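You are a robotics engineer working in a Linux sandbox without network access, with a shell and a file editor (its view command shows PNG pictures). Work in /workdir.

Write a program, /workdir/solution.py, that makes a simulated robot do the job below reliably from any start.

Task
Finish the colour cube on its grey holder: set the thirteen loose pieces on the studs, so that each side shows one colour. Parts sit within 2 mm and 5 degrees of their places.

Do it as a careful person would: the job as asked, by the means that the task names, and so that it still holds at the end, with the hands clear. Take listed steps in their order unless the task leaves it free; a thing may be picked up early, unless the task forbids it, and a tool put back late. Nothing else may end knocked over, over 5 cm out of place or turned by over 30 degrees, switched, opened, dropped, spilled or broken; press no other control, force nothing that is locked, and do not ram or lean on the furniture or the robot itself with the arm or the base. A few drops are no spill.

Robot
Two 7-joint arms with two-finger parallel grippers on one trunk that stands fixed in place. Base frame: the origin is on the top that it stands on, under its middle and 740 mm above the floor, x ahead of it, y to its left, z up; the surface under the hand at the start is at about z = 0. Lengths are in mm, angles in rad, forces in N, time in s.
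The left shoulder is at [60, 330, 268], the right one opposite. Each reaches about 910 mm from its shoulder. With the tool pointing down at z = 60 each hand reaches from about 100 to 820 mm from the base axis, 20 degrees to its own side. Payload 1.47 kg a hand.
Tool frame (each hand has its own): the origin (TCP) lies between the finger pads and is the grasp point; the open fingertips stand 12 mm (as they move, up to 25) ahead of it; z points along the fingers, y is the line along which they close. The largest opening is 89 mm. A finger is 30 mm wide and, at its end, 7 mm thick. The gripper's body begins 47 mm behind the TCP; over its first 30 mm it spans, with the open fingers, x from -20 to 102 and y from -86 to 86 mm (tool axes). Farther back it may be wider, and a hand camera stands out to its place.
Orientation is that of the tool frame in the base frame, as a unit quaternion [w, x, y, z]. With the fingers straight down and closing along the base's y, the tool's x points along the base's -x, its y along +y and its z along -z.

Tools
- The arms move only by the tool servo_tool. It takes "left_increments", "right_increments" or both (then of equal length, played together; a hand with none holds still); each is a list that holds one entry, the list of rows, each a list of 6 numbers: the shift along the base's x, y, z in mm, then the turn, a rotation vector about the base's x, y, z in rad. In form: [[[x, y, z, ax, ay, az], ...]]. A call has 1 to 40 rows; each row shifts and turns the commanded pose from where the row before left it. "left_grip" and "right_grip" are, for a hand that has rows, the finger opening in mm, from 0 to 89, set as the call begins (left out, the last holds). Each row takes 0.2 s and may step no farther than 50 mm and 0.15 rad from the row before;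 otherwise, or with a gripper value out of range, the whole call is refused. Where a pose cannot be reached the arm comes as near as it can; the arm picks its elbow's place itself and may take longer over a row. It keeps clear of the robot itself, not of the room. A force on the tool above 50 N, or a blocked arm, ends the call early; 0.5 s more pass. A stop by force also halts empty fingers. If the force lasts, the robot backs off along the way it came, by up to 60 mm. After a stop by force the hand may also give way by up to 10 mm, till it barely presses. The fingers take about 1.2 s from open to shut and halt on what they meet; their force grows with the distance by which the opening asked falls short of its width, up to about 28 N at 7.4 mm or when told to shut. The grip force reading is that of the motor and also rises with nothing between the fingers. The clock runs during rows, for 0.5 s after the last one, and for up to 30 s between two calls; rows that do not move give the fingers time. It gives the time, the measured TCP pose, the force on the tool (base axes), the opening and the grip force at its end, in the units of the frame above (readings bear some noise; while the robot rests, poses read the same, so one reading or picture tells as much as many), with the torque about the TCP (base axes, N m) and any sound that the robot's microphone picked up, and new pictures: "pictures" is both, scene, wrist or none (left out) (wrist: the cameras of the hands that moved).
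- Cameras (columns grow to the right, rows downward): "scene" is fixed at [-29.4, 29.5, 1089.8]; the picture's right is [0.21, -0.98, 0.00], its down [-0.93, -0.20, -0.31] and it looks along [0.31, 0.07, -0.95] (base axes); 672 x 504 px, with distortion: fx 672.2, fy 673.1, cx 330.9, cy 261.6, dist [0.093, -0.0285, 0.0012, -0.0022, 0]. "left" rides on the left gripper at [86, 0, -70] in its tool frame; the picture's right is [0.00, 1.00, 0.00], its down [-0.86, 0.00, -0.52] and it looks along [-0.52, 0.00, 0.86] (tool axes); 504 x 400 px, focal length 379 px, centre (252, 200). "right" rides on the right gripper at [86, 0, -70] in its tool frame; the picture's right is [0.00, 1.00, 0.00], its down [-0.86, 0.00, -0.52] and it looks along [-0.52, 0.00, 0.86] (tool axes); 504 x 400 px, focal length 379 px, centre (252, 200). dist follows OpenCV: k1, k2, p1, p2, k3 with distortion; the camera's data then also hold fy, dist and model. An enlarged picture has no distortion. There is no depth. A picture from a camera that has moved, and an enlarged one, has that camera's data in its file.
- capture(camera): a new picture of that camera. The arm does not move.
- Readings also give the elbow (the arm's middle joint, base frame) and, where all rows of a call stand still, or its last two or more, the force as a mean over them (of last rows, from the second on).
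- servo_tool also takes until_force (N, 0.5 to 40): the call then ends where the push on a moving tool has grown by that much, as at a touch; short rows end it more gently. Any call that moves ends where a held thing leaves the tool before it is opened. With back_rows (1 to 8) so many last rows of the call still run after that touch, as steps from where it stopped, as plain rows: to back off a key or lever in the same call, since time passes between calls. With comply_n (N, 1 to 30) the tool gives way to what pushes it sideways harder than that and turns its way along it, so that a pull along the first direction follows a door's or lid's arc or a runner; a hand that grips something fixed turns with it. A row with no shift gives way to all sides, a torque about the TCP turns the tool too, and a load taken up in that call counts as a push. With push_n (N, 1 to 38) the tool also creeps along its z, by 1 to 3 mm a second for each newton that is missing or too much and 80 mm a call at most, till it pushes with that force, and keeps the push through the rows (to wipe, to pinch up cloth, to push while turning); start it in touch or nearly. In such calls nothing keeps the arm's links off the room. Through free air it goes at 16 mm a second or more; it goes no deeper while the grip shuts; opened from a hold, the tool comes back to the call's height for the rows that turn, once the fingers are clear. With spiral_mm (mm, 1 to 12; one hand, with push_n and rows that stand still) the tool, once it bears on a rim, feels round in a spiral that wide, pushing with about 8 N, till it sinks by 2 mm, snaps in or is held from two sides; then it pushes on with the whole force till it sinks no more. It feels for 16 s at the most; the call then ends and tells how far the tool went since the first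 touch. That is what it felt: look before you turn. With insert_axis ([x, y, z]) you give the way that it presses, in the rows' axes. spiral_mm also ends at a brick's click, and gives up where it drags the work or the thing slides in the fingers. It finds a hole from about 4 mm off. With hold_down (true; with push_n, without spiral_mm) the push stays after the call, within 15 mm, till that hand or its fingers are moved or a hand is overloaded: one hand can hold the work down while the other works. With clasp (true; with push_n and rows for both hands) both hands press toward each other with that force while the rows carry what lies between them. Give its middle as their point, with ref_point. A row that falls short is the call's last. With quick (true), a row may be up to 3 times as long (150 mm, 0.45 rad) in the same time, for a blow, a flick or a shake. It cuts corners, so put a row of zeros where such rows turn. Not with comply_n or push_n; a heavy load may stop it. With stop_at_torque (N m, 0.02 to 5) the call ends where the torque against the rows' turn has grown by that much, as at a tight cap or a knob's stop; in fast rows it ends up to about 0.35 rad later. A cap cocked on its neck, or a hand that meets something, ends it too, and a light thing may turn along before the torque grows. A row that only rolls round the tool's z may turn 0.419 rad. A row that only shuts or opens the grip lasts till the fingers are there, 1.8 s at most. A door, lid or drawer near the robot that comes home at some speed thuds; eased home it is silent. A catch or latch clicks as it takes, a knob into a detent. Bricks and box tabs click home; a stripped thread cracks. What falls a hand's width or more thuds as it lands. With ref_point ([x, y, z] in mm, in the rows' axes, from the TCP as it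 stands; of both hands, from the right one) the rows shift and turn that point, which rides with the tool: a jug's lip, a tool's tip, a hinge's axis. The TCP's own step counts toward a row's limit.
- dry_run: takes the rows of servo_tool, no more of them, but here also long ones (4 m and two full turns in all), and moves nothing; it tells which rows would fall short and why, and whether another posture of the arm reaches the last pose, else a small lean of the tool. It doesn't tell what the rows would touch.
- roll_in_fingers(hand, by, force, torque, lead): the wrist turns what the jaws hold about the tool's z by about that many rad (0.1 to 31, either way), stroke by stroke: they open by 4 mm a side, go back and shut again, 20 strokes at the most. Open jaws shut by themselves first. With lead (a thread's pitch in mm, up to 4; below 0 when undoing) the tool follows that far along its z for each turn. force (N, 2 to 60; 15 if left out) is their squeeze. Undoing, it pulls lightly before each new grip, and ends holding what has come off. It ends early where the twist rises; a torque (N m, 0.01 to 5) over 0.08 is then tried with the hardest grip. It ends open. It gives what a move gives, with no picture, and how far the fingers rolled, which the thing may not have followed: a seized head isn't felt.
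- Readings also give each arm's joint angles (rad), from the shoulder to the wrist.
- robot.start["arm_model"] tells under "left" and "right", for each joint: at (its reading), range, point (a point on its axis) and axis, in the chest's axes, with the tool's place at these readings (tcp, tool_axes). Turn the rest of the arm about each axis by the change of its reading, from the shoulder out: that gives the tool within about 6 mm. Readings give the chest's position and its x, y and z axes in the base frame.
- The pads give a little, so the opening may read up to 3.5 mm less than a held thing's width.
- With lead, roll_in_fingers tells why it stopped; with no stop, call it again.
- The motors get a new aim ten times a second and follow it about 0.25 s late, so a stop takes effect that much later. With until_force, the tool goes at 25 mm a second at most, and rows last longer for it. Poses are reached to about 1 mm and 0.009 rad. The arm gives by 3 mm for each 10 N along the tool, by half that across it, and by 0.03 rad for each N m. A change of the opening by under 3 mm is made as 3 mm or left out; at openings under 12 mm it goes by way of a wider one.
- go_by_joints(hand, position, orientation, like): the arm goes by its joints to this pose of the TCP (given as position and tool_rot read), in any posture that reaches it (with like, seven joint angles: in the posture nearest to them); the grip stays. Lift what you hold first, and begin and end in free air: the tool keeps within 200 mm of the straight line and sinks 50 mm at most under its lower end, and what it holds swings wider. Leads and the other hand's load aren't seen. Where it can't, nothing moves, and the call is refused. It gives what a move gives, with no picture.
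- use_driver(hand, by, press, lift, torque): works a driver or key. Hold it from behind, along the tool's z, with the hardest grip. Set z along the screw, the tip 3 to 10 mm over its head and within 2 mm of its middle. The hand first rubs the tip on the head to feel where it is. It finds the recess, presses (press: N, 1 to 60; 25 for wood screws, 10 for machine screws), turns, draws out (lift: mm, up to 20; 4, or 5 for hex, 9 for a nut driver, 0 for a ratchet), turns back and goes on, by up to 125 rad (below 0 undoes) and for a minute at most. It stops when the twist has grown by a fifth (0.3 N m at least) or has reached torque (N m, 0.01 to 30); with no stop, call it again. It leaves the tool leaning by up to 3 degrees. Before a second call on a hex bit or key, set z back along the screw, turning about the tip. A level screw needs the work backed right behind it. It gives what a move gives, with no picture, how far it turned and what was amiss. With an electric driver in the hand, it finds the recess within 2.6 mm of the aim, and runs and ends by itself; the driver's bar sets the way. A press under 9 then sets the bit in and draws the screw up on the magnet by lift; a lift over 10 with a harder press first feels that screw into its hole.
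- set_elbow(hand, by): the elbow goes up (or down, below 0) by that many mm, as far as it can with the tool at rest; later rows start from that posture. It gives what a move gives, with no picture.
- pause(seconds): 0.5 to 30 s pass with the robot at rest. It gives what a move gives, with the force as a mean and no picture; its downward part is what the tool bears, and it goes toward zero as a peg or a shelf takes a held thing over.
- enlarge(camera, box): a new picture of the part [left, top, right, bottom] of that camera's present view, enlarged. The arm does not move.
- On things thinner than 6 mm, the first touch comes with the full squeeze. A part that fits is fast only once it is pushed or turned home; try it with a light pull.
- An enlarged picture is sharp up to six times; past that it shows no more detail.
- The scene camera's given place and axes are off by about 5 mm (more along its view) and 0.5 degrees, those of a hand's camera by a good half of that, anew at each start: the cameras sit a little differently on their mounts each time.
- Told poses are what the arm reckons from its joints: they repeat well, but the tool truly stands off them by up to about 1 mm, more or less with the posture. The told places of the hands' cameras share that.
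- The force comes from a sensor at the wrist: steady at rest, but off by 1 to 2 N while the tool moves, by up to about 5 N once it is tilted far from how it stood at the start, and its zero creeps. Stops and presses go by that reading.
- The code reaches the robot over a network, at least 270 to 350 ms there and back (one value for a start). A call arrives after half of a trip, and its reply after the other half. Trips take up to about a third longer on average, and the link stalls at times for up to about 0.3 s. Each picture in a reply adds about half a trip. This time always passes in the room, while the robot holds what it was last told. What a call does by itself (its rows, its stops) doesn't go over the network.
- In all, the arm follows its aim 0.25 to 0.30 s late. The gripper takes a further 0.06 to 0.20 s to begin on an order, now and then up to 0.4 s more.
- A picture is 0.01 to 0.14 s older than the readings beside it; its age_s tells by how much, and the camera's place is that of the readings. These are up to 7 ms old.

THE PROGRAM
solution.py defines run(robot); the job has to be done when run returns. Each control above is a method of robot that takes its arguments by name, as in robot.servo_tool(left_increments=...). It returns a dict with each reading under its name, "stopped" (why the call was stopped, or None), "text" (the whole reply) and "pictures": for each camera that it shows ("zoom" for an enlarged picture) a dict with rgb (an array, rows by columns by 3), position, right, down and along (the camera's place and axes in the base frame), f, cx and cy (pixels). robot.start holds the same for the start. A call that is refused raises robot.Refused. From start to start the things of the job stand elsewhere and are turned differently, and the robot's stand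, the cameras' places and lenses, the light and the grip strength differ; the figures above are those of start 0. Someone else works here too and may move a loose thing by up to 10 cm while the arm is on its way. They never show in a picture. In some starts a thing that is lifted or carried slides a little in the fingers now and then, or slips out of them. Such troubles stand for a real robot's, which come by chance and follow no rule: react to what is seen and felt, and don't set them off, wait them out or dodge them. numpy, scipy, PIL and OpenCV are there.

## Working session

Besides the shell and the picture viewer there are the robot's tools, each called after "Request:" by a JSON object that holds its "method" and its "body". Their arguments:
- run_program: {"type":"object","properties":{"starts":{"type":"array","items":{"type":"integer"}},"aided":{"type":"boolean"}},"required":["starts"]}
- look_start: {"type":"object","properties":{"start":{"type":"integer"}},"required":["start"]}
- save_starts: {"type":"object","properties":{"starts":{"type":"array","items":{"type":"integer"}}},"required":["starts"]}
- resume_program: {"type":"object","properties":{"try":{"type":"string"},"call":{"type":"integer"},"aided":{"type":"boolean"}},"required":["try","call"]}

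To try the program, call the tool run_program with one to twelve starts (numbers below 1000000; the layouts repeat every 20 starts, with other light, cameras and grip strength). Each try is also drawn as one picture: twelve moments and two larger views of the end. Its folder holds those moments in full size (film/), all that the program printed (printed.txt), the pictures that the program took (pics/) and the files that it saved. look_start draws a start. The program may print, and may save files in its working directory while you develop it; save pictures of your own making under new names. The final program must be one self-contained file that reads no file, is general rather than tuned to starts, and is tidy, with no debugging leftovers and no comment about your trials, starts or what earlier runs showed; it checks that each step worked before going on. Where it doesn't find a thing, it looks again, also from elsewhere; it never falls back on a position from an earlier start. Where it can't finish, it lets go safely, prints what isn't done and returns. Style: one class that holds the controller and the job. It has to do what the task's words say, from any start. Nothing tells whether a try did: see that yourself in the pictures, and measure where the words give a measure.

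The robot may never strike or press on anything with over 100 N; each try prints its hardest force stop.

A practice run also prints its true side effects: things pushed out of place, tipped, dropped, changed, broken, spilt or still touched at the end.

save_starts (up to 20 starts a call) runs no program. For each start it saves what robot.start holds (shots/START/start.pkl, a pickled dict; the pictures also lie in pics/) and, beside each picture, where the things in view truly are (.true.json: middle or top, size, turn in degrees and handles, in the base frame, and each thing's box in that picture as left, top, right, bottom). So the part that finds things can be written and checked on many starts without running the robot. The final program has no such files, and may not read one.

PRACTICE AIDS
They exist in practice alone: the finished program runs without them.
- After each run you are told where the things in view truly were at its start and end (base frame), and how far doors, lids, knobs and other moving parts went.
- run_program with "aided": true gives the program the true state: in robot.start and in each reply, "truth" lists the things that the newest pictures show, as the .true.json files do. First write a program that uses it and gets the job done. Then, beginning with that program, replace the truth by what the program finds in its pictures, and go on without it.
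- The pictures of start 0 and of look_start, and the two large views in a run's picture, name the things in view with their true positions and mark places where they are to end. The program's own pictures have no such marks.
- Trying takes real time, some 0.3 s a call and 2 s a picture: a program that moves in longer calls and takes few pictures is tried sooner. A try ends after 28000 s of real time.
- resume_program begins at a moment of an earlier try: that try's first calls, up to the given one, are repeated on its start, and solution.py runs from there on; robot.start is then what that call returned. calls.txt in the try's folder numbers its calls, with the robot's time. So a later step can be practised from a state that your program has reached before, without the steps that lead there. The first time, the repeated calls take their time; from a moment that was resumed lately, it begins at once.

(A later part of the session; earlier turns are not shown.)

View /workdir/view/a.png

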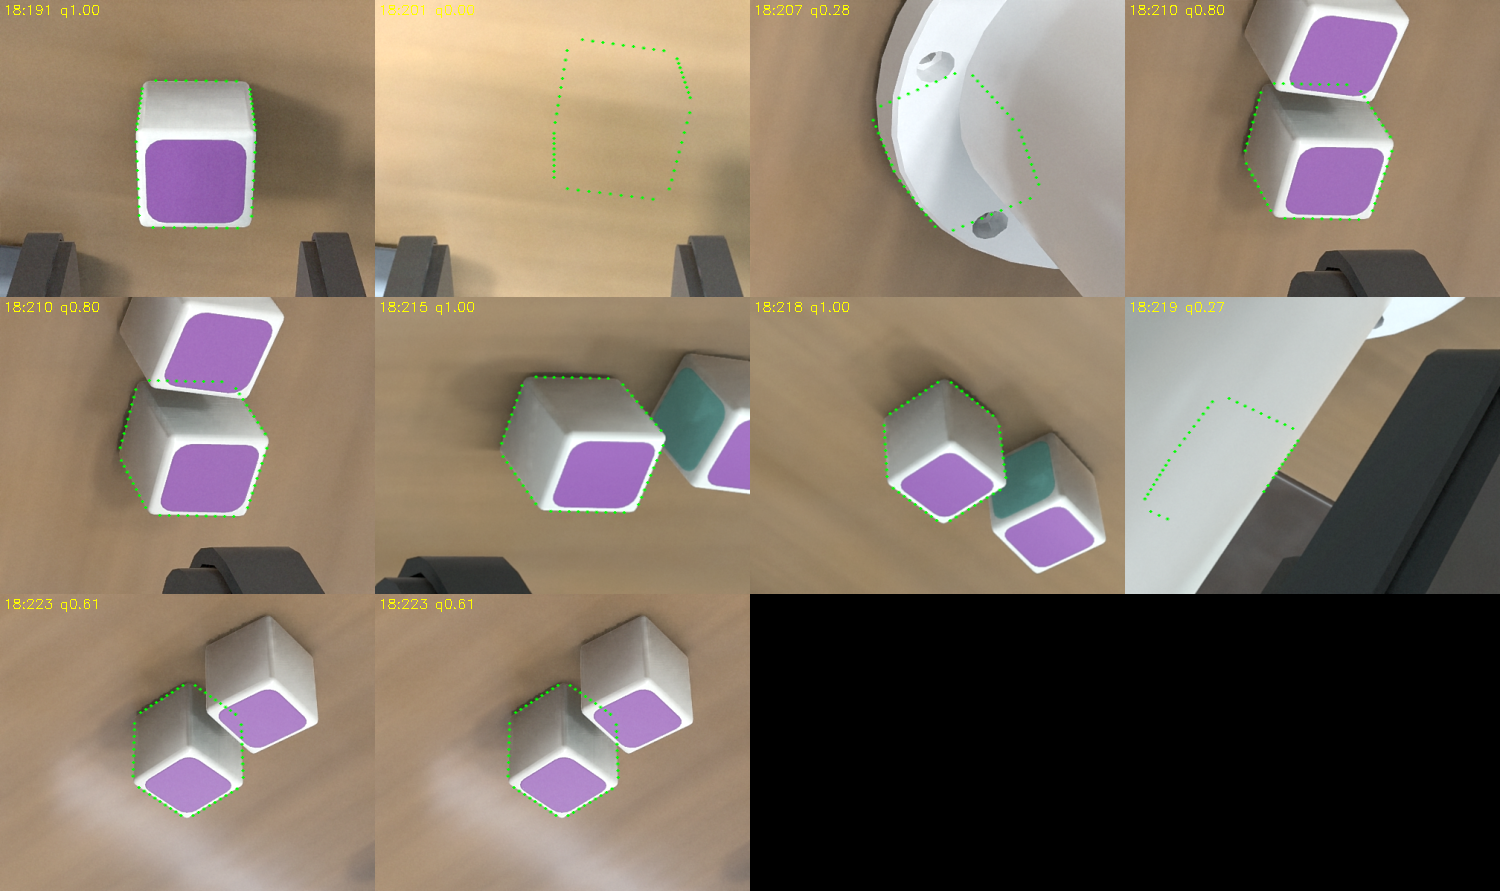

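```bash
cd /workdir && wc -l dev/core.py && cat dev/mk.sh && sed -n 1,420p dev/core.py
```

```text
1351 dev/core.py
#!/bin/sh
cd /workdir
if [ "$1" = final ]; then cp dev/core.py solution.py; else cat dev/core.py dev/tail.py > solution.py; fi
if [ "$1" = inject ]; then sed -i 's/^_INJECT = 0/_INJECT = 1/' solution.py; fi
python3 -c "import ast,sys; ast.parse(open('solution.py').read())" && wc -l solution.py
"""Finishes the colour cube: finds the loose pieces, reads their stickers and sets each on its stud.

Lengths are in mm and angles in rad. A tool pose is [x, y, z, yaw, lean]: without lean the fingers
point straight down, and a positive lean raises the side on which the camera rides.
A box is (centre, axes, half sizes). A cell is a place in the cube, as (x, y, layer).
"""
import itertools
from collections import Counter
from contextlib import suppress
from types import SimpleNamespace

import cv2
import numpy as np
from scipy.ndimage import maximum_filter1d
from scipy.optimize import least_squares, linear_sum_assignment
from scipy.spatial.transform import Rotation

HANDS = ("left", "right")
UP = np.array([0.0, 0.0, 1.0])
FACES = np.array([[1, 0, 0], [0, 1, 0], [-1, 0, 0], [0, -1, 0], [0, 0, 1], [0, 0, -1]], float)
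TOP, BLANK = 4, 5
QUARTER = np.pi / 2
EDGES = [(a, b, np.cross(a, b)) for a, b in itertools.combinations(FACES, 2) if a @ b == 0]
CUBE_TURNS = Rotation.create_group("O").as_matrix().round()

# The kit.
HALF = np.array([12.2, 12.2, 12.5])
PITCH, DECK, STUD, HOLDER, EAR = 25.0, 18.0, 8.0, 54.0, 77.0
BEVEL, STICKER, STICKER_CORNER = 1.3, 10.38, 4.0
GIVEN = [(x, y, layer) for layer in (0, 1) for x in (-1, 0, 1) for y in (-1, 0, 1) if not (layer and x and y)]
ORDER = [(1, 1, 1), (1, -1, 1), (-1, -1, 1), (-1, 1, 1), (0, 0, 2), (1, 0, 2), (-1, 0, 2), (0, 1, 2), (0, -1, 2),
         (1, 1, 2), (1, -1, 2), (-1, -1, 2), (-1, 1, 2)]

# The hand and its moves.
TIP, WRIST = 25.0, 247.0
GRIP_DEPTH = 7.5
WIDE, READY, LET_GO, SQUEEZE = 89, 35, 27.5, 10
CARRY_HEIGHT, TRAVEL_HEIGHT, SWING_HEIGHT, SURVEY_HEIGHT = 85.0, 145.0, 225.0, 280.0
MAX_TWIST = 2.8
SWIVELS = (0.0, -0.4, 0.4, -0.8, 0.8, -1.2, 1.2)
# Leans at taking and at setting down; where they differ, the piece is rolled onto its next face.
LEANS = [(0, 0), (-0.35, -0.35), (0.35, 0.35), (-0.55, -0.55), (0.7, 0.7),
         (-0.35, 0.87), (0, 1.08), (0.87, -0.35), (0.72, -0.35)]
# Where a piece may sit in the tool's frame while it is only being moved, from the firmest grip to the most sparing.
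HOLDS = np.array([[-4, 0, 22], [0, 0, 29], [-7, 0, 28], [7, 0, 28], [0, 0, 32]], float)

# Pictures. A contrast weighs the red, green and blue by which the inner side of an edge exceeds the outer.
# A shade is the logarithm of brightness, of blue against red, and of green against both.
SHADE = np.array([[1 / 3, 1 / 3, 1 / 3], [-1, 0, 1], [-0.75, 1.5, -0.75]])
BODY_CONTRAST = np.array([-0.9, 0.0, 1.6])
BRIGHTER = np.array([0.2, 0.5, 0.3])
ANY_CONTRAST = np.zeros(3)
MAP_STEP = 4.0
MAP = np.stack(np.meshgrid(np.arange(-40, 800, MAP_STEP), np.arange(-800, 800, MAP_STEP), [0.0],
                           indexing="ij"), -1)[:, :, 0]
COARSE = np.s_[3::6, 3::6]


def turn(x=0.0, y=0.0, z=0.0):
    return Rotation.from_rotvec([x, y, z]).as_matrix()


def turn_between(first, second):
    return Rotation.from_matrix(second @ first.T).as_rotvec()


def wrap(angle):
    return (angle + np.pi) % (2 * np.pi) - np.pi


def heading(vector):
    return np.arctan2(vector[1], vector[0])


def unit(vector):
    return vector / np.linalg.norm(vector, axis=-1, keepdims=True)


def apart(first, second):
    """Horizontal distance."""
    return np.linalg.norm(np.asarray(first)[..., :2] - np.asarray(second)[..., :2], axis=-1)


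def grid(radius, step, axes=np.eye(3)[:2]):
    ticks = np.arange(-int(radius / step), int(radius / step) + 1) * step
    return np.array(list(itertools.product(ticks, repeat=len(axes)))) @ axes


def tool_axes(pose):
    return turn(z=pose[3]) @ turn(y=pose[4]) @ np.diag([-1.0, 1.0, -1.0])


def at_height(pose, height):
    return np.array([pose[0], pose[1], height, pose[3], pose[4]])


def shifted(pose, offset):
    return pose + np.r_[offset, 0, 0]


def nearest_cube_turn(axes):
    return CUBE_TURNS[np.argmax((CUBE_TURNS * axes).sum((1, 2)))]


def cell_centre(origin, axes, cell):
    return origin + axes @ (np.array(cell) * PITCH + (DECK + HALF[2]) * UP)


def stickers_of(cell):
    """The faces of a cell that lie on a coloured side of the cube."""
    return [face for face in range(5) if FACES[face] @ cell == (2 if face == TOP else 1)]


def hand_boxes(position, axes, opening):
    """The fingers, their linkage, the camera bracket and the wrist."""
    tip = np.interp(opening, [0, 20, 40, 60, 89], [24.6, 25.4, 24.4, 21.3, 12.4])
    parts = [([0, side * (opening / 2 + thick), tip - back - 40], [wide, thick, 40])
             for side in (-1, 1) for wide, thick, back in ((15, 4, 0), (16, 8, 15), (20, 21, 35))]
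    parts += [([52, 0, -72], [52, 25, 25]), ([0, 0, -140], [45, 45, 63])]
    return [(position + axes @ centre, axes, np.array(half, float)) for centre, half in parts]


def box_points(boxes):
    lattice = grid(1, 0.25, np.eye(3))
    shell = lattice[np.abs(lattice).max(1) == 1]
    return np.concatenate([centre + (shell * half) @ axes.T for centre, axes, half in boxes])


def box_distance(points, boxes):
    gaps = [np.abs((points - centre) @ axes) - half for centre, axes, half in boxes]
    return np.min([np.linalg.norm(np.maximum(gap, 0), axis=-1) + np.minimum(gap.max(-1), 0) for gap in gaps], 0)


def blocked(eye, points, boxes, length=1.0):
    """Whether the rays to the points meet a box within `length` times their own length."""
    hit = np.zeros(len(points), bool)
    for centre, axes, half in boxes:
        start, step = (eye - centre) @ axes, (points - eye) @ axes + 1e-9
        a, b = (-half - start) / step, (half - start) / step
        near, far = np.minimum(a, b).max(1), np.maximum(a, b).min(1)
        hit |= (near < far) & (near < length) & (far > 0)
    return hit


def project(view, points):
    local = (points - view.eye) @ view.axes
    return view.f * local[..., :2] / np.maximum(local[..., 2:], 1.0) + view.centre


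def pixels_per_mm(view, point):
    return view.f / max((point - view.eye) @ view.axes[:, 2], 1.0)


def visible(view, points, screens=(), margin=3):
    pixels = project(view, points)
    seen = ((pixels >= margin) & (pixels <= view.size - 1 - margin)).all(-1)
    seen[seen] = ~blocked(view.eye, points[seen], screens)
    return seen


def sample(image, pixels):
    flat = pixels.reshape(-1, 2).astype(np.float32)
    padded = np.resize(flat, (len(flat) // 1024 + 1, 1024, 2))
    values = cv2.remap(image, padded, None, cv2.INTER_LINEAR, borderMode=cv2.BORDER_REPLICATE)
    return values.reshape(-1, *image.shape[2:])[:len(flat)].reshape(*pixels.shape[:-1], *image.shape[2:])


def shade(rgb):
    return np.log(rgb + 5) @ SHADE.T


def contrast_of(colour):
    """The contrast that tells a sticker of this shade from its white rim, more by hue than by brightness."""
    step = np.expm1(np.linalg.solve(SHADE, colour))
    return unit(step - 0.8 * step.mean() - 1e-3)


def off_table(view):
    """0 where the picture shows bare wood, 1 where it shows anything else."""
    tints = shade(view.smooth)[..., 1:]
    wood = tints[(tints[..., 0] < -0.3) & (np.abs(tints[..., 1]) < 0.25)]
    if len(wood) < 100:
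        return np.ones(tints.shape[:2], np.float32)
    return np.clip(np.linalg.norm(tints - np.median(wood, 0), axis=-1) / 0.2 - 1, 0, 1).astype(np.float32)


def ring_mean(values, seen, inner, outer):
    """Mean of the seen values in a ring round each map point, and the share of the ring that was seen."""
    radius = np.linalg.norm(grid(outer, MAP_STEP), axis=1)
    kernel = ((radius >= inner) & (radius <= outer)).reshape(round(len(radius) ** 0.5), -1).astype(np.float32)
    weight = cv2.filter2D(seen.astype(np.float32), -1, kernel, borderType=cv2.BORDER_CONSTANT)
    total = cv2.filter2D(values * seen, -1, kernel, borderType=cv2.BORDER_CONSTANT)
    return total / np.maximum(weight, 0.5), weight / kernel.sum()


def islands(view, screens, height, radius, ring):
    """Middles of the patches of about this radius that are not wood but have wood round them, clearest first."""
    points = MAP + height * UP
    seen = visible(view, points, screens)
    thing = sample(off_table(view), project(view, points))
    core, core_seen = ring_mean(thing, seen, 0, radius)
    around, around_seen = ring_mean(thing, seen, *ring)
    score = (core - around) * (core > 0.5) * (core_seen > 0.95) * (around_seen > 0.4)
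    peaks = (score > 0.3) & (score == cv2.dilate(score, np.ones((9, 9))))
    found = []
    for point in points[peaks][np.argsort(-score[peaks])]:
        if all(apart(point, other) > 1.3 * radius for other in found):
            found.append(point)
    return found


def edge_rows(*columns):
    """Edge samples; each has a point, a tangent, an outward direction and a contrast."""
    return np.stack(np.broadcast_arrays(*columns), 1)


def placed(edges, origin, axes):
    edges = np.concatenate([np.zeros((0, 4, 3)), *edges])
    edges[:, :3] = edges[:, :3] @ axes.T
    edges[:, 0] += origin
    return edges


def face_axes(normal):
    across = np.roll(normal, 1)
    return across, np.cross(normal, across)


def body_edges(eye, centre, axes, contrast=BODY_CONTRAST, half=HALF, creases=False):
    """The outline of a bevelled block as seen from `eye`; with creases, also the near edges of its top."""
    edges = []
    for a, b, along in EDGES:
        core = (a + b) * (half - BEVEL)
        sight = (eye - centre) @ axes - core
        line = core + np.linspace(-1, 1, 9)[:, None] * along * (half - 3)
        if (sight @ a) * (sight @ b) < 0:
            out = unit(np.cross(along, sight))
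            out *= np.sign(out @ (a + b))
            edges.append(edge_rows(line + BEVEL * out, along, out, contrast))
        elif creases and sight @ a > 0 and b[2] > 0:
            edges.append(edge_rows(line + BEVEL * unit(a + b), along, a, BRIGHTER))
    return placed(edges, centre, axes)


def sticker_edges(eye, centre, axes, faces, palette=None):
    """The outlines of those stickers of a piece that face `eye`."""
    edges = []
    straight = STICKER - STICKER_CORNER
    for face in faces:
        middle = FACES[face] * (HALF + 0.1)
        if unit((eye - centre) @ axes - middle) @ FACES[face] > 0.25:
            contrast = -BRIGHTER if palette is None else contrast_of(palette[face])
            u, v = face_axes(FACES[face])
            for out, along in ((u, v), (v, -u), (-u, -v), (-v, u)):
                line = middle + STICKER * out + np.linspace(-straight, straight, 6)[:, None] * along
                corner = middle + straight * (out + along) + STICKER_CORNER * unit(out + along)
                edges += [edge_rows(line, along, out, contrast),
                          edge_rows(corner[None], unit(along - out), unit(out + along), contrast)]
    return placed(edges, centre, axes)


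def clear_edges(view, edges, screens):
    """The edges that are in the picture and neither behind one of the screens nor in front of it."""
    outline = edges[:, 3].sum(1) >= 0
    backed = outline & blocked(view.eye, edges[:, 0] + edges[:, 2], screens, 9)
    return edges[visible(view, edges[:, 0], screens) & ~backed]


def cube_edges(view, cells, screens, origin, axes):
    boxes = {cell: (cell_centre(origin, axes, cell), axes, HALF + 0.4) for cell in cells}
    parts = []
    for cell, (centre, _, _) in boxes.items():
        edges = np.concatenate([body_edges(view.eye, centre, axes),
                                sticker_edges(view.eye, centre, axes, stickers_of(cell))])
        parts.append(clear_edges(view, edges, screens + [box for other, box in boxes.items() if other != cell]))
    return np.concatenate(parts)


def edge_pixels(view, edges):
    """Where the edges lie in the picture, and their directions there: along and outward."""
    pixels = project(view, edges[:, 0])
    along = unit(project(view, edges[:, 0] + 0.1 * edges[:, 1]) - pixels)
    normal = along[:, ::-1] * [1, -1]
    outward = project(view, edges[:, 0] + 0.1 * edges[:, 2]) - pixels
    return pixels, along, normal * np.sign((normal * outward).sum(1))[:, None]


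def edge_strength(step, contrast):
    return np.where(contrast.any(-1), (step * contrast).sum(-1), 0.6 * np.linalg.norm(step, axis=-1))


def search(view, model, origin, attitudes, shifts, blur):
    """The score, place and attitude of the best match of a model's edges among the given guesses."""
    span = max(0.8, blur * pixels_per_mm(view, origin))
    image = cv2.GaussianBlur(view.rgb, (0, 0), 0.7 * span)
    best = (0.0, origin, attitudes[0])
    for axes in attitudes:
        edges = model(origin, axes)
        if len(edges) < 12:
            continue
        normal = edge_pixels(view, edges)[2] * span
        pixels = project(view, edges[:, 0] + shifts[:, None])
        inner, outer = sample(image, pixels - normal), sample(image, pixels + normal)
        score = np.tanh(4 * edge_strength(inner - outer, edges[:, 3]) / ((inner + outer).mean(-1) + 30)).mean(1)
        if score.max() > best[0]:
            best = (score.max(), origin + shifts[score.argmax()], axes)
    return best


def find_edges(view, edges, span):
    """Looks `span` mm to either side of each edge sample; gives the pixels found, their normals and which are good."""
    pixels, along, normal = edge_pixels(view, edges)
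    scale = pixels_per_mm(view, edges[:, 0].mean(0))
    count = int(np.ceil(max(1.5, span * scale) * 2)) + 2
    offsets = np.arange(-count, count + 1) / 2
    line = pixels[:, None] + offsets[:, None] * normal[:, None]
    profile = np.mean([sample(view.smooth, line + k * scale * along[:, None]) for k in (-0.6, 0, 0.6)], 0)
    slope = edge_strength(profile[:, :-2] - profile[:, 2:], edges[:, None, 3])
    peak = (slope * np.exp(-0.5 * (offsets[1:-1] / offsets[-1]) ** 2))[:, 1:-1].argmax(1) + 1
    before, top, after = (slope[np.arange(len(edges)), peak + k] for k in (-1, 0, 1))
    shift = np.clip(0.5 * (before - after) / np.minimum(before - 2 * top + after, -1e-6), -1, 1)
    good = (top > 1.0 + 0.025 * profile.mean((1, 2))) & (top >= np.maximum(before, after) - 0.1)
    return pixels + (offsets[peak + 1] + shift / 2)[:, None] * normal, normal, good


def tempered(errors):
    """Errors for a least-squares fit in which the large ones count for little."""
    return np.sign(errors) * np.sqrt(np.log1p(errors ** 2))


def refine(view, model, origin, axes, freedom, frame=np.eye(3)):
    """Fits a model to the picture's edges, free to shift and turn about as far as `freedom` in the axes of `frame`.

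    Gives the share of the model's edges that the picture bears out, and the place and attitude.
    """
    def pose(x):
        return origin + frame @ (x * freedom)[:3], turn(*frame @ (x * freedom)[3:]) @ axes

    def errors(x, local, found, normal):
        place, attitude = pose(x)
        return ((project(view, local @ attitude.T + place) - found) * normal).sum(1)

    def misfit(x, tolerance, *matches):
        return np.r_[tempered(errors(x, *matches) / tolerance), x]

    x, support = np.zeros(6), 0.0
    scale = pixels_per_mm(view, origin)
    for span in (2.0, 1.2, 0.8):
        place, attitude = pose(x)
        edges = model(place, attitude)
        if len(edges) < 12:
            return 0.0, place, attitude
        found, normal, good = find_edges(view, edges, span)
        matches = (edges[good, 0] - place) @ attitude, found[good], normal[good]
        x = least_squares(misfit, x, max_nfev=20, args=(max(0.4, 0.2 * span * scale), *matches)).x
        support = np.sum(np.abs(errors(x, *matches)) < max(0.7, 0.45 * scale)) / len(edges)
    return (support, *pose(x))


def resting_height(tilt):
    return (HALF[2] - BEVEL) * (np.cos(tilt) + abs(np.sin(tilt))) + BEVEL


def fit_loose_piece(view, centre, screens, tilts=(0.0,)):
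    """Support, score, middle and axes of a piece that rests on the table near `centre`, at about one of these tilts."""
    def outline(place, axes):
        return clear_edges(view, body_edges(view.eye, place, axes), screens)

    def marks(place, axes):
        return clear_edges(view, np.concatenate([body_edges(view.eye, place, axes, creases=True),
                                                 sticker_edges(view.eye, place, axes, [TOP])]), screens)

    fits = []
    for tilt, model in [(tilt, outline) for tilt in tilts] if any(tilts) else [(0.0, marks), (0.0, outline)]:
        attitudes = [turn(z=QUARTER * k / 12) @ turn(x=tilt) for k in range(48 if tilt else 12)]
        score, place, axes = search(view, model, np.r_[centre[:2], resting_height(tilt)], attitudes, grid(12, 1.0), 0.7)
        lean = 0.08 if tilt else 0.003
        support, place, axes = refine(view, outline, place, axes, np.array([5, 5, 0.3, lean, lean, 0.3]))
        fits.append((support * min(1, len(outline(place, axes)) / 36), score, place, axes))
        if not 0.3 < fits[-1][0] < 0.8 and not tilt:
            break
    return max(fits, key=lambda fit: fit[0])


def sticker_poses(view):
    """For each patch that is shaped like a sticker, its middle and the two attitudes in which it would look so."""
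    square = STICKER * np.array([[-1, 1, 0], [1, 1, 0], [1, -1, 0], [-1, -1, 0]], float)
    intrinsics = np.array([[view.f, 0, view.centre[0]], [0, view.f, view.centre[1]], [0, 0, 1]])
    darkest, middles = view.smooth.min(-1), []
    for level in np.geomspace(220, 12, 24):
        for contour in cv2.findContours(np.uint8(darkest < level), cv2.RETR_LIST, cv2.CHAIN_APPROX_NONE)[0]:
            moments = cv2.moments(contour)
            area = moments["m00"]
            second = np.array([[moments["mu20"], moments["mu11"]], [moments["mu11"], moments["mu02"]]])
            if not 120 < area < view.size.prod() / 8 or np.linalg.eigvalsh(second)[0] < 2 * area:
                continue
            middle = np.array([moments["m10"], moments["m01"]]) / area
            spread = np.linalg.cholesky(second / area)
            rim = np.linalg.solve(spread, (contour[:, 0] - middle).T).T @ [1, 1j]
            diagonals = np.exp(1j * (np.angle((rim ** 4).sum()) / 4 + QUARTER * np.arange(4)))
            sides = (rim[:, None] / diagonals / np.exp(0.5j * QUARTER)).real.max(1)
            if sides.std() > 0.085 or any(apart(middle, other) < 3 for other in middles):
                continue
            corners = middle + 2.49 * np.c_[diagonals.real, diagonals.imag] @ spread.T
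            _, turns, places, _ = cv2.solvePnPGeneric(square, corners, intrinsics, None, flags=cv2.SOLVEPNP_IPPE_SQUARE)
            middles.append(middle)
            yield view.eye + view.axes @ places[0].ravel(), [view.axes @ turn(*angles.ravel()) for angles in turns]


def face_quality(view, centre, axes):
    """How well each of a piece's five upper faces shows in a view, from 0 to 1."""
    return np.clip((unit(view.eye - centre) @ axes @ FACES[:5].T - 0.28) / 0.2, 0, 1)


def face_colour(view, centre, axes, face, screens):
    """The shade of a face's sticker area against that of its white rim; None where it is hidden."""
    def square(half):
        ticks = np.linspace(-6, 6, 5)[:, None]
        u, v = face_axes(FACES[face])
        local = np.concatenate([half * out + ticks * along for out, along in ((u, v), (-u, v), (v, u), (-v, u))])
```

```bash
cd /workdir && sed -n 420,900p dev/core.py
```

```text
        local = np.concatenate([half * out + ticks * along for out, along in ((u, v), (-u, v), (v, u), (-v, u))])
        points = centre + (FACES[face] * HALF + local) @ axes.T
        return sample(view.smooth, project(view, points[visible(view, points, screens)]))

    sticker, rim = square(7.5), square(11.2)
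    if min(len(sticker), len(rim)) < 10:
        return None
    return shade(np.median(sticker, 0)) - shade(np.median(rim, 0))


def colour_costs(colour, palette):
    """How badly a colour matches each of the palette's, which glare or blur may have paled."""
    strength = np.clip(palette @ colour / np.maximum((palette ** 2).sum(1), 1e-6), 0.5, 1.3)
    return np.minimum(((colour - strength[:, None] * palette) ** 2).sum(1) / (2 * 0.1 ** 2), 10.0)


def sticker_layouts(cell):
    """Each way in which the piece for a cell can lie: its attitude, and the colour on each face."""
    layouts = {}
    for attitude in CUBE_TURNS:
        faces = (FACES @ attitude @ FACES.T).argmax(1)
        layouts.setdefault(tuple(face if face in stickers_of(cell) else BLANK for face in faces), attitude)
    return np.array(list(layouts.values())), np.array(list(layouts))


class CubeBuilder:
    """Drives both arms, keeps track of what their cameras have seen, and builds the cube."""

    def __init__(self, robot):
        self.robot = robot
        self.state = robot.start
        self.aim = {hand: self.tool(hand) for hand in HANDS}
        self.lens = {hand: self.nominal_lens(hand) for hand in HANDS}
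        self.active = None
        self.grasp = None
        self.cube = {}
        self.built = list(GIVEN)
        self.pieces = []
        self.layouts = {cell: sticker_layouts(cell) for cell in ORDER}
        self.colours = [[] for _ in range(5)]
        self.free = np.zeros((2, *MAP.shape[:2]), bool)
        self.chance = np.zeros(MAP[COARSE].shape[:2])
        self.viewpoints = []
        self.lost = False
        self.tried = Counter()

    # Arms

    def tool(self, hand):
        """The measured place and axes of a hand's tool."""
        w, x, y, z = self.state[f"{hand}_tool_rot"]
        return np.array(self.state[f"{hand}_position"], float), Rotation.from_quat([x, y, z, w]).as_matrix()

    def pose(self, hand):
        """The pose last commanded."""
        position, axes = self.aim[hand]
        yaw = heading(axes[:, 1]) - QUARTER
        return np.r_[position, yaw, np.arcsin(np.clip(axes[2, 0], -1, 1))]

    def opening(self, hand):
        return self.state[f"{hand}_opening"]

    def shoulder(self, hand):
        return np.array(self.robot.start["arm_model"][hand]["point"][0], float)

    def wrist_offset(self, hand, pose):
        return pose[:3] - WRIST * tool_axes(pose)[:, 2] - self.shoulder(hand)

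    def twist(self, hand, pose):
        """The turn of the wrist; 0 with the camera on the far side from the shoulder."""
        return wrap(pose[3] - heading(self.wrist_offset(hand, pose)) - np.pi)

    def with_twist(self, hand, pose, twist):
        return np.r_[pose[:3], heading(self.wrist_offset(hand, pose)) + np.pi + twist, pose[4]]

    def strain(self, hand, pose):
        """How awkward a pose is for an arm: 0 where it is easy, over 1 where it is hardly possible."""
        reach = np.linalg.norm(self.wrist_offset(hand, pose)[:2])
        return max(0.0, (280 - reach) / 85, (reach - 520) / 200, (abs(self.twist(hand, pose)) - MAX_TWIST) / 0.6 + 1)

    def waypoints(self, hand, path, step, swing):
        """Poses along a path, from the present one on, turning the way that keeps the wrist off its stop."""
        path = [self.with_twist(hand, pose, self.twist(hand, pose)) for pose in [self.pose(hand), *path]]
        poses = path[:1]
        for start, end in zip(path, path[1:]):
            change = end - start
            count = int(max(np.linalg.norm(change[:3]) / step, np.abs(change[3:]).sum() / swing)) + 1
            poses += list(np.linspace(start, end, count + 1)[1:])
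        return poses

    def rows(self, hand, path, step, swing):
        frames = [self.aim[hand]] + [(pose[:3], tool_axes(pose)) for pose in self.waypoints(hand, path, step, swing)[1:]]
        return [[*(end[0] - start[0]).tolist(), *turn_between(start[1], end[1]).tolist()]
                for start, end in zip(frames, frames[1:])]

    def joints(self, hand, angles):
        """For these joint angles, a point on each joint's axis and then the TCP; and the joints' and the tool's axes."""
        model = self.robot.start["arm_model"][hand]
        points = np.array([*model["point"], model["tcp"]], float) + self.robot.start["chest position"]
        axes = unit(np.array([*model["axis"], *model["tool_axes"]], float))
        for k in reversed(range(7)):
            joint = turn(*axes[k] * (angles[k] - model["at"][k]))
            points[k:], axes[k:] = points[k] + (points[k:] - points[k]) @ joint.T, axes[k:] @ joint.T
        return points, axes

    def forecast(self, hand, path):
        """The joint angles through which an arm follows a path."""
        postures = [np.array(self.state[f"{hand}_joint angles"])]
        for pose in self.waypoints(hand, path, 35, 0.14)[1:]:
            points, axes = self.joints(hand, postures[-1])
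            jacobian = np.c_[np.cross(axes[:7], points[7] - points[:7]), 200 * axes[:7]].T
            error = np.r_[pose[:3] - points[7], 200 * turn_between(axes[7:].T, tool_axes(pose))]
            postures.append(postures[-1] + np.linalg.lstsq(jacobian, error, rcond=1e-2)[0])
        return postures

    def cramped(self, hand, angles):
        """Whether a posture is one for which the arm may put its elbow elsewhere: folded, singular or far across."""
        across = (self.joints(hand, angles)[0][4:, 1] * np.sign(self.shoulder(hand)[1])).min()
        return abs(angles[2]) > 1.85 or angles[3] > 2.98 or angles[5] < 0.36 or across < -130

    def overhang(self, hand, postures, swivels=(0.0,)):
        """How far the elbow, whose housing juts out to the left, goes beyond the table that was seen to be free."""
        reaches = []
        for angles, swivel in itertools.product(postures, swivels):
            points, axes = self.joints(hand, angles)
            spin = turn(*swivel * unit(points[4] - points[0]))
            elbow, axis = points[0] + spin @ (points[3] - points[0]), spin @ axes[3]
            reaches.append(elbow[1] + 150 * axis[1] + 50 * np.linalg.norm(axis[::2]))
        wall = MAP[0, self.free[0].sum(0) > 10, 1].max(initial=self.shoulder("left")[1])
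        return max(0.0, max(reaches) - max(wall - 30, reaches[0] + 3))

    def reachable(self, hand, path):
        postures = np.array(self.forecast(hand, path))
        low, high = np.array(self.robot.start["arm_model"][hand]["range"]).T
        room = np.minimum(postures - low, high - postures)
        swivels = SWIVELS if any(self.cramped(hand, angles) for angles in postures) else SWIVELS[:1]
        if (room < np.minimum(0.08, room[0] - 0.01)).any() or self.overhang(hand, postures, swivels):
            return False
        rows = self.rows(hand, path, 150, 0.8)
        return "fall short" not in self.robot.dry_run(**{f"{hand}_increments": [rows[:40]]})["text"]

    def move(self, hand, path, grip=None, step=35, force=None):
        """Follows a path, with `force` only until a touch. Tells whether it came to the end."""
        rows = self.rows(hand, path, step, 0.14)
        options = {f"{hand}_grip": grip, "until_force": force}
        options = {name: value for name, value in options.items() if value is not None}
        for first in range(0, len(rows), 40):
            self.state = self.robot.servo_tool(**{f"{hand}_increments": [rows[first:first + 40]]}, **options)
            if self.state["stopped"]:
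                break
        return self.arrived(hand, path[-1])

    def arrived(self, hand, goal):
        there = not self.state["stopped"] and np.linalg.norm(self.tool(hand)[0] - goal[:3]) < 4
        self.aim[hand] = (goal[:3].copy(), tool_axes(goal)) if there else self.tool(hand)
        return there

    def grip(self, hand, opening):
        self.state = self.robot.servo_tool(**{f"{hand}_increments": [[[0] * 6] * 4], f"{hand}_grip": opening})

    def elbow_offset(self, hand, pose, elbow):
        """How far the elbow stands to the left of the line from shoulder to wrist."""
        return (elbow - self.shoulder(hand)) @ unit(np.cross(UP, self.wrist_offset(hand, pose)))

    def posture(self, hand, pose, offset):
        """Joint angles that reach a pose with the elbow up, at that offset."""
        def misfit(angles):
            points, axes = self.joints(hand, angles)
            return np.r_[points[7] - pose[:3], 200 * turn_between(axes[7:].T, tool_axes(pose)),
                         0.2 * (self.elbow_offset(hand, pose, points[3]) - offset), 5 * angles[2]]

        side = -np.sign(self.shoulder(hand)[1])
        guess = [side * heading(self.wrist_offset(hand, pose)), 0, 0, 2, 0, 1, -side * self.twist(hand, pose)]
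        return least_squares(misfit, guess).x

    def swing(self, hand, goal, slack=0):
        """Goes by the joints to a pose high above the table, into the most upright posture that spares the wall."""
        if self.pose(hand)[2] < SWING_HEIGHT - 5 and not self.move(hand, [at_height(self.pose(hand), SWING_HEIGHT)]):
            self.move(hand, [at_height(shifted(self.pose(hand), [100, 0, 0]), SWING_HEIGHT)])
        x, y, z, w = Rotation.from_matrix(tool_axes(goal)).as_quat().tolist()
        postures = [self.posture(hand, goal, offset) for offset in (0, -50, -95)]
        risks = [self.overhang(hand, np.linspace(self.state[f"{hand}_joint angles"], end, 12)) for end in postures]
        for best in np.argsort(risks, kind="stable")[:2]:
            if risks[best] <= slack:
                with suppress(self.robot.Refused):
                    self.state = self.robot.go_by_joints(hand=hand, position=goal[:3].tolist(),
                                                         orientation=[w, x, y, z], like=postures[best].tolist())
                    return self.arrived(hand, goal)
        return False

    def route(self, hand, goal, hold):
        """A straight way to a pose, each stretch high enough to clear all below; with a piece at `hold`, no higher."""
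        room, ladder = self.room_map(), np.arange(TRAVEL_HEIGHT if hold is None else CARRY_HEIGHT, SWING_HEIGHT, 10)
        poses = self.waypoints(hand, [at_height(goal, self.pose(hand)[2])], 30, 0.27)
        heights = [next((z for z in ladder if self.clearance(hand, at_height(pose, z), room, hold=hold) > 12), SWING_HEIGHT)
                   for pose in poses]
        return [*map(at_height, poses, maximum_filter1d(heights, 3)), goal]

    def travel(self, hand, goal, grip=None, then=(), hold=None):
        """Goes to a pose over everything on the table, provided that the poses `then` can be reached from it."""
        self.use(hand)
        path = self.route(hand, goal, hold)
        astray = hold is None and abs(self.elbow_offset(hand, self.pose(hand), self.state[f"{hand}_elbow"])) > 110
        if astray or not self.reachable(hand, [*path, *then]):
            path = [goal]
            slack = 0 if hold is None else 25
            if not (self.swing(hand, at_height(goal, SWING_HEIGHT), slack) and self.reachable(hand, [*path, *then])):
                return False
        return self.move(hand, path, grip, 40 if hold is None else 32)

    def park(self, hand):
        rest = np.r_[self.shoulder(hand)[:2] + [300, 0], 360, np.pi, 0]
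        aside = np.r_[self.shoulder(hand)[:2] * [1, 0.6] + [400, 0], 360, np.pi, 0]
        if not (self.swing(hand, rest) or self.swing(hand, aside, 45) and self.swing(hand, rest, 45)):
            raise RuntimeError(f"the {hand} arm does not reach its rest")

    def use(self, hand):
        """Gives one arm the room to work."""
        if self.active not in (None, hand):
            self.park(self.active)
        self.active = hand

    # Cameras

    def nominal_lens(self, hand):
        picture = self.robot.start["pictures"][hand]
        position, axes = self.tool(hand)
        return SimpleNamespace(eye=(picture["position"] - position) @ axes,
                               axes=axes.T @ np.array([picture["right"], picture["down"], picture["along"]]).T,
                               f=picture["f"], centre=np.array([picture["cx"], picture["cy"]]) - 0.5,
                               size=np.array(picture["rgb"].shape[1::-1]))

    def camera(self, hand, position, axes):
        """A hand's camera for a given place and axes of its tool."""
        lens = self.lens[hand]
        return SimpleNamespace(eye=position + axes @ lens.eye, axes=axes @ lens.axes,
                               f=lens.f, centre=lens.centre, size=lens.size)

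    def picture(self, hand, point=None, extent=0.0):
        """A new view; with a point, enlarged to `extent` mm round it."""
        view = self.camera(hand, *self.tool(hand))
        if point is None:
            picture = self.robot.capture(camera=hand)["pictures"][hand]
        else:
            size = view.size * np.clip(extent * pixels_per_mm(view, point) / view.size[1], 1 / 6, 0.9)
            corner = np.clip(project(view, point) - size / 2, 0, view.size - size)
            picture = self.robot.enlarge(camera=hand, box=np.r_[corner, corner + size].astype(int).tolist())
            picture = picture["pictures"]["zoom"]
        view.rgb = picture["rgb"].astype(np.float32)
        view.smooth = cv2.GaussianBlur(view.rgb, (0, 0), 0.8)
        view.f, view.centre = picture["f"], np.array([picture["cx"], picture["cy"]]) - 0.5
        view.size = np.array(view.rgb.shape[1::-1])
        return view

    def fingers(self, hand):
        return hand_boxes(*self.tool(hand), self.opening(hand))[:6]

    def cube_boxes(self, hand, without=None):
        """The holder, the pieces on it and their bare studs."""
        origin, axes = self.cube[hand]
        boxes = [(origin, axes, np.array([HOLDER, HOLDER, DECK]))]
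        for x, y, layer in set(self.built) - {without}:
            centre = cell_centre(origin, axes, (x, y, layer))
            boxes.append((centre, axes, HALF + 0.4))
            if layer < 2 and (x, y, layer + 1) not in [*self.built, without]:
                boxes.append((centre + HALF[2] * UP, axes, np.array([4.5, 4.5, STUD])))
        return boxes

    def on_holder(self, hand, centre):
        """Whether a piece that lay on the table here would have to overlap the holder or its ears."""
        origin, axes = self.cube[hand]
        boxes = [(origin, axes, np.array(half)) for half in ([HOLDER, HOLDER, 99], [HALF[0], EAR, 99])]
        return box_distance(centre[None], boxes)[0] < 7

    def overview(self, hand):
        """A view, what hides parts of it, and where it shows no wood. Notes the room above the wood as free."""
        view, screens = self.picture(hand), self.fingers(hand) + (self.cube_boxes(hand) if hand in self.cube else [])
        thing = off_table(view)
        for free, points in zip(self.free, (MAP, MAP + 30 * UP)):
            free |= visible(view, points, screens) & (sample(thing, project(view, points)) < 0.2)
        return view, screens, thing

    def palette(self):
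        """The colours of the four sides, of the top, and of a blank face."""
        return np.array([np.median(seen, 0) if seen else np.zeros(3) for seen in self.colours + [[]]])

    # The cube

    def find_cube(self):
        """The rough place and axes of the holder."""
        for hand, x, y in (("right", 400, -30), ("left", 400, 150), ("right", 400, -200), ("right", 520, -30)):
            self.use(hand)
            if not self.swing(hand, np.array([x, y, 400, np.pi, 0])):
                continue
            view, screens, _ = self.overview(hand)

            def model(origin, axes):
                deck = body_edges(view.eye, origin + DECK / 2 * UP, axes, half=np.array([HOLDER, HOLDER, DECK / 2]))
                return np.concatenate([cube_edges(view, GIVEN, screens, origin, axes), deck, deck, deck])

            yaws = [turn(z=yaw) for yaw in np.radians(np.arange(-45, 45, 3))]
            matches = [search(view, model, point - DECK * UP, yaws, grid(24, 1.5), 0.9)
                       for point in islands(view, screens, DECK, 50, (85, 100))[:3]]
            if matches:
                _, origin, axes = max(matches, key=lambda match: match[0])
                support, origin, axes = refine(view, model, origin, axes, np.array([5, 5, 0.1, 1e-3, 1e-3, 0.1]))
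                if support > 0.35:
                    return origin, axes
        raise RuntimeError("the holder was not found")

    def calibrate(self, hand, origin, axes):
        """Looks at the cube from all sides, to learn both its place and how the camera sits on this hand."""
        self.cube[hand] = origin, axes
        centre = origin + 50 * UP
        poses = [(side, self.side_pose(hand, side, 135, 60)) for side in range(4)]
        poses += [(side, self.side_pose(hand, side, 260, 100)) for side in (1, 3)]
        nominal, sightings = self.lens[hand], []
        for side, pose in sorted(poses, key=lambda item: (item[1][2], self.twist(hand, item[1]))):
            if not self.travel(hand, pose):
                continue
            view, screens = self.picture(hand, centre, 125), self.fingers(hand)

            def model(place, attitude):
                return cube_edges(view, GIVEN, screens, place, attitude)

            _, place, attitude = search(view, model, self.cube[hand][0], [self.cube[hand][1]], grid(11, 1.0), 0.7)
            support, place, attitude = refine(view, model, place, attitude, np.array([4, 4, 4, 0.005, 0.005, 0.05]))
            if support < 0.4:
                continue
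            edges = model(place, attitude)
            found, normal, good = find_edges(view, edges, 0.8)
            sightings.append((self.tool(hand), view, (edges[good, 0] - place) @ attitude, found[good], normal[good]))
            self.adjust(hand, nominal, origin, axes, sightings)
            for cell in GIVEN:
                if side in stickers_of(cell) and pose[2] < 200:
                    colour = face_colour(view, cell_centre(place, attitude, cell), attitude, side, screens)
                    self.colours[side] += [] if colour is None else [colour]
        if len(sightings) < 4:
            raise RuntimeError(f"the {hand} camera does not make out the cube")

    def adjust(self, hand, nominal, origin, axes, sightings):
        """Fits the camera's mount and the cube's place to all sightings; each may be off a little by itself."""
        def unpack(x):
            lens = SimpleNamespace(**{**vars(nominal), "eye": nominal.eye + 3 * x[:3],
                                      "axes": turn(*0.006 * x[3:6]) @ nominal.axes})
            return lens, origin + [10 * x[6], 10 * x[7], 0], turn(z=0.05 * x[8]) @ axes

        def misfit(x):
            lens, place, attitude = unpack(x)
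            errors = [x]
            for ((position, tool), view, local, found, normal), slack in zip(sightings, x[9:].reshape(-1, 3)):
                camera = SimpleNamespace(eye=position + tool @ lens.eye + 0.3 * slack, axes=tool @ lens.axes,
                                         f=view.f, centre=view.centre)
                error = ((project(camera, local @ attitude.T + place) - found) * normal).sum(1)
                errors.append(tempered(error / 0.7))
            return np.concatenate(errors)

        lens, place, attitude = unpack(least_squares(misfit, np.zeros(9 + 3 * len(sightings))).x)
        self.lens[hand], self.cube[hand] = lens, (place, attitude)

    # The loose pieces

    def wanted(self):
        return [cell for cell in ORDER if cell not in self.built]

    def add_piece(self, centre, axes, perched=False):
        self.pieces.append(SimpleNamespace(centre=centre, axes=axes, perched=perched, trust=0, colours=[],
                                           wish=np.ones(5) * (not perched), tipped_cost=1 if self.lost else 8,
                                           cell=None, attitude=np.eye(3), studded=False))
        return self.pieces[-1]

    def add_perched(self, centre, axes, trust):
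        """Notes a piece that doesn't lie flat on the table. One that is tilted down there is taken to rest on its stud."""
        rivals = [piece for piece in self.pieces if np.linalg.norm(piece.centre - centre) < 20]
        if all(piece.trust <= trust for piece in rivals):
            for piece in rivals:
                self.forget(piece)
            axes = axes @ nearest_cube_turn(axes.T) @ turn(x=np.pi * (centre[2] < 23))
            self.add_piece(centre, axes, perched=True).trust = trust

    def forget(self, piece):
        self.pieces = [other for other in self.pieces if other is not piece]

    def expect_near(self, point, spread):
        """Notes that a piece is missing and probably lies about here."""
        near = np.exp(-0.5 * (apart(MAP[COARSE], point) / spread) ** 2)
        wide = np.exp(-0.5 * (apart(MAP[COARSE], point) / 300) ** 2)
        self.chance += 0.8 * near / near.sum() + 0.2 * wide / wide.sum()
        for viewpoint in self.viewpoints:
            viewpoint.novelty = 1.0

    def examine(self, hand, centre):
        """Takes a close look at the piece near `centre` and notes what it shows. Gives the piece, or None."""
        view, screens = self.picture(hand, centre, 66), self.fingers(hand) + self.cube_boxes(hand)
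        support, score, centre, axes = fit_loose_piece(view, centre, screens)
        if self.lost and 0.15 < support < 0.75:
            tilted = fit_loose_piece(view, centre, screens, (0.3, 0.52, 0.72))
            if tilted[0] > 0.9:
                self.add_perched(*tilted[2:], trust=2)
                return None
        if score < 0.2 or support < 0.6 or self.on_holder(hand, centre):
            if self.lost:
                self.note_perched(hand, view)
            return None
        self.pieces = [other for other in self.pieces if not (other.perched and apart(other.centre, centre) < 12)]
        piece = min(self.pieces, key=lambda other: apart(other.centre, centre), default=None)
        if piece is not None and apart(piece.centre, centre) < 20:
            axes = axes @ nearest_cube_turn(axes.T @ piece.axes)
            if apart(piece.centre, centre) > 12 or np.linalg.norm(turn_between(piece.axes, axes)) > 0.2:
                self.forget(piece)
                piece = None
        else:
            piece = None
        if piece is None:
            piece = self.add_piece(centre, axes)
        piece.centre, piece.axes, piece.trust = centre, axes, min(piece.trust + support, 2)
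        self.free |= apart(MAP, centre) < 30
        for face, quality in enumerate(face_quality(view, centre, axes)):
            colour = face_colour(view, centre, axes, face, screens) if quality > 0.2 else None
            if colour is not None:
                piece.colours.append((face, colour, quality))
                if face == TOP and np.linalg.norm(colour) > 0.4 and len(self.colours[TOP]) < 9:
                    self.colours[TOP].append(colour)
        return piece

    def observe(self, hand):
        """Takes in the table from where the hand is: bare wood, pieces gone, new pieces and unread faces."""
        view, screens, thing = self.overview(hand)
        self.chance[self.covered(view, screens)] *= 0.15
        for piece in self.pieces:
            points = piece.centre + grid(8, 4)
            if visible(view, points, screens).all() and sample(thing, project(view, points)).mean() < 0.15:
                piece.trust = 0
            elif self.shows(view, piece.centre, screens):
                quality = face_quality(view, piece.centre, piece.axes)
                if piece.cell is None and quality @ piece.wish > 0.15 and self.examine(hand, piece.centre) is None:
                    piece.trust -= 0.8
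                piece.wish *= 1 - 0.8 * quality
            if piece.trust <= 0:
                self.forget(piece)
                self.expect_near(piece.centre, 100)
        for point in islands(view, screens, HALF[2], 13, (24, 34)):
            known = any(apart(point, piece.centre) < 22 for piece in self.pieces)
            if not known and self.shows(view, point, screens) and not self.on_holder(hand, point):
                support, score, centre, _ = fit_loose_piece(view, point, screens)
                piece = self.examine(hand, centre) if score > 0.17 and support > (0.15 if self.lost else 0.3) else None
                if piece is not None:
                    piece.wish *= 1 - 0.8 * face_quality(view, piece.centre, piece.axes)
        self.identify()

    @staticmethod
    def shows(view, centre, screens):
        """Whether a whole piece at `centre` is in plain view, and from steeply enough above."""
        inside = visible(view, centre + grid(9, 9, np.eye(3)), screens, 9 * pixels_per_mm(view, centre))
        return unit(view.eye - centre)[2] > 0.55 and inside.all()

    @staticmethod
    def covered(view, screens):
        points = MAP[COARSE] + HALF[2] * UP
        return visible(view, points, screens, 30) & (unit(view.eye - points)[..., 2] > 0.6)

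    def identify(self):
        """Matches the pieces to the open cells. A piece keeps cell None unless every other reading is clearly worse."""
        cells, palette = self.wanted(), self.palette()
        layout_costs = []
        for piece in self.pieces:
            piece.cell = None
            costs, weights = np.zeros((6, 6)), np.zeros((6, 1))
            for face, colour, quality in piece.colours:
                costs[face] += quality * colour_costs(colour, palette)
                weights[face] += quality
            costs = (costs - costs.min(1, keepdims=True)) / np.maximum(weights, 1)
            layout_costs.append([costs[range(6), labels].sum(1) + piece.tipped_cost * (attitudes[:, 2, 2] < 1)
                                 for attitudes, labels in map(self.layouts.get, cells)])
        if not (self.pieces and cells):
            return
        table = np.array([[costs.min() for costs in row] for row in layout_costs])
        match = linear_sum_assignment(table)
        for row, column in zip(*match):
            piece, cell, costs = self.pieces[row], cells[column], layout_costs[row][column]
            piece.attitude, piece.studded = self.layouts[cell][0][costs.argmin()], cell[2] == 1
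```

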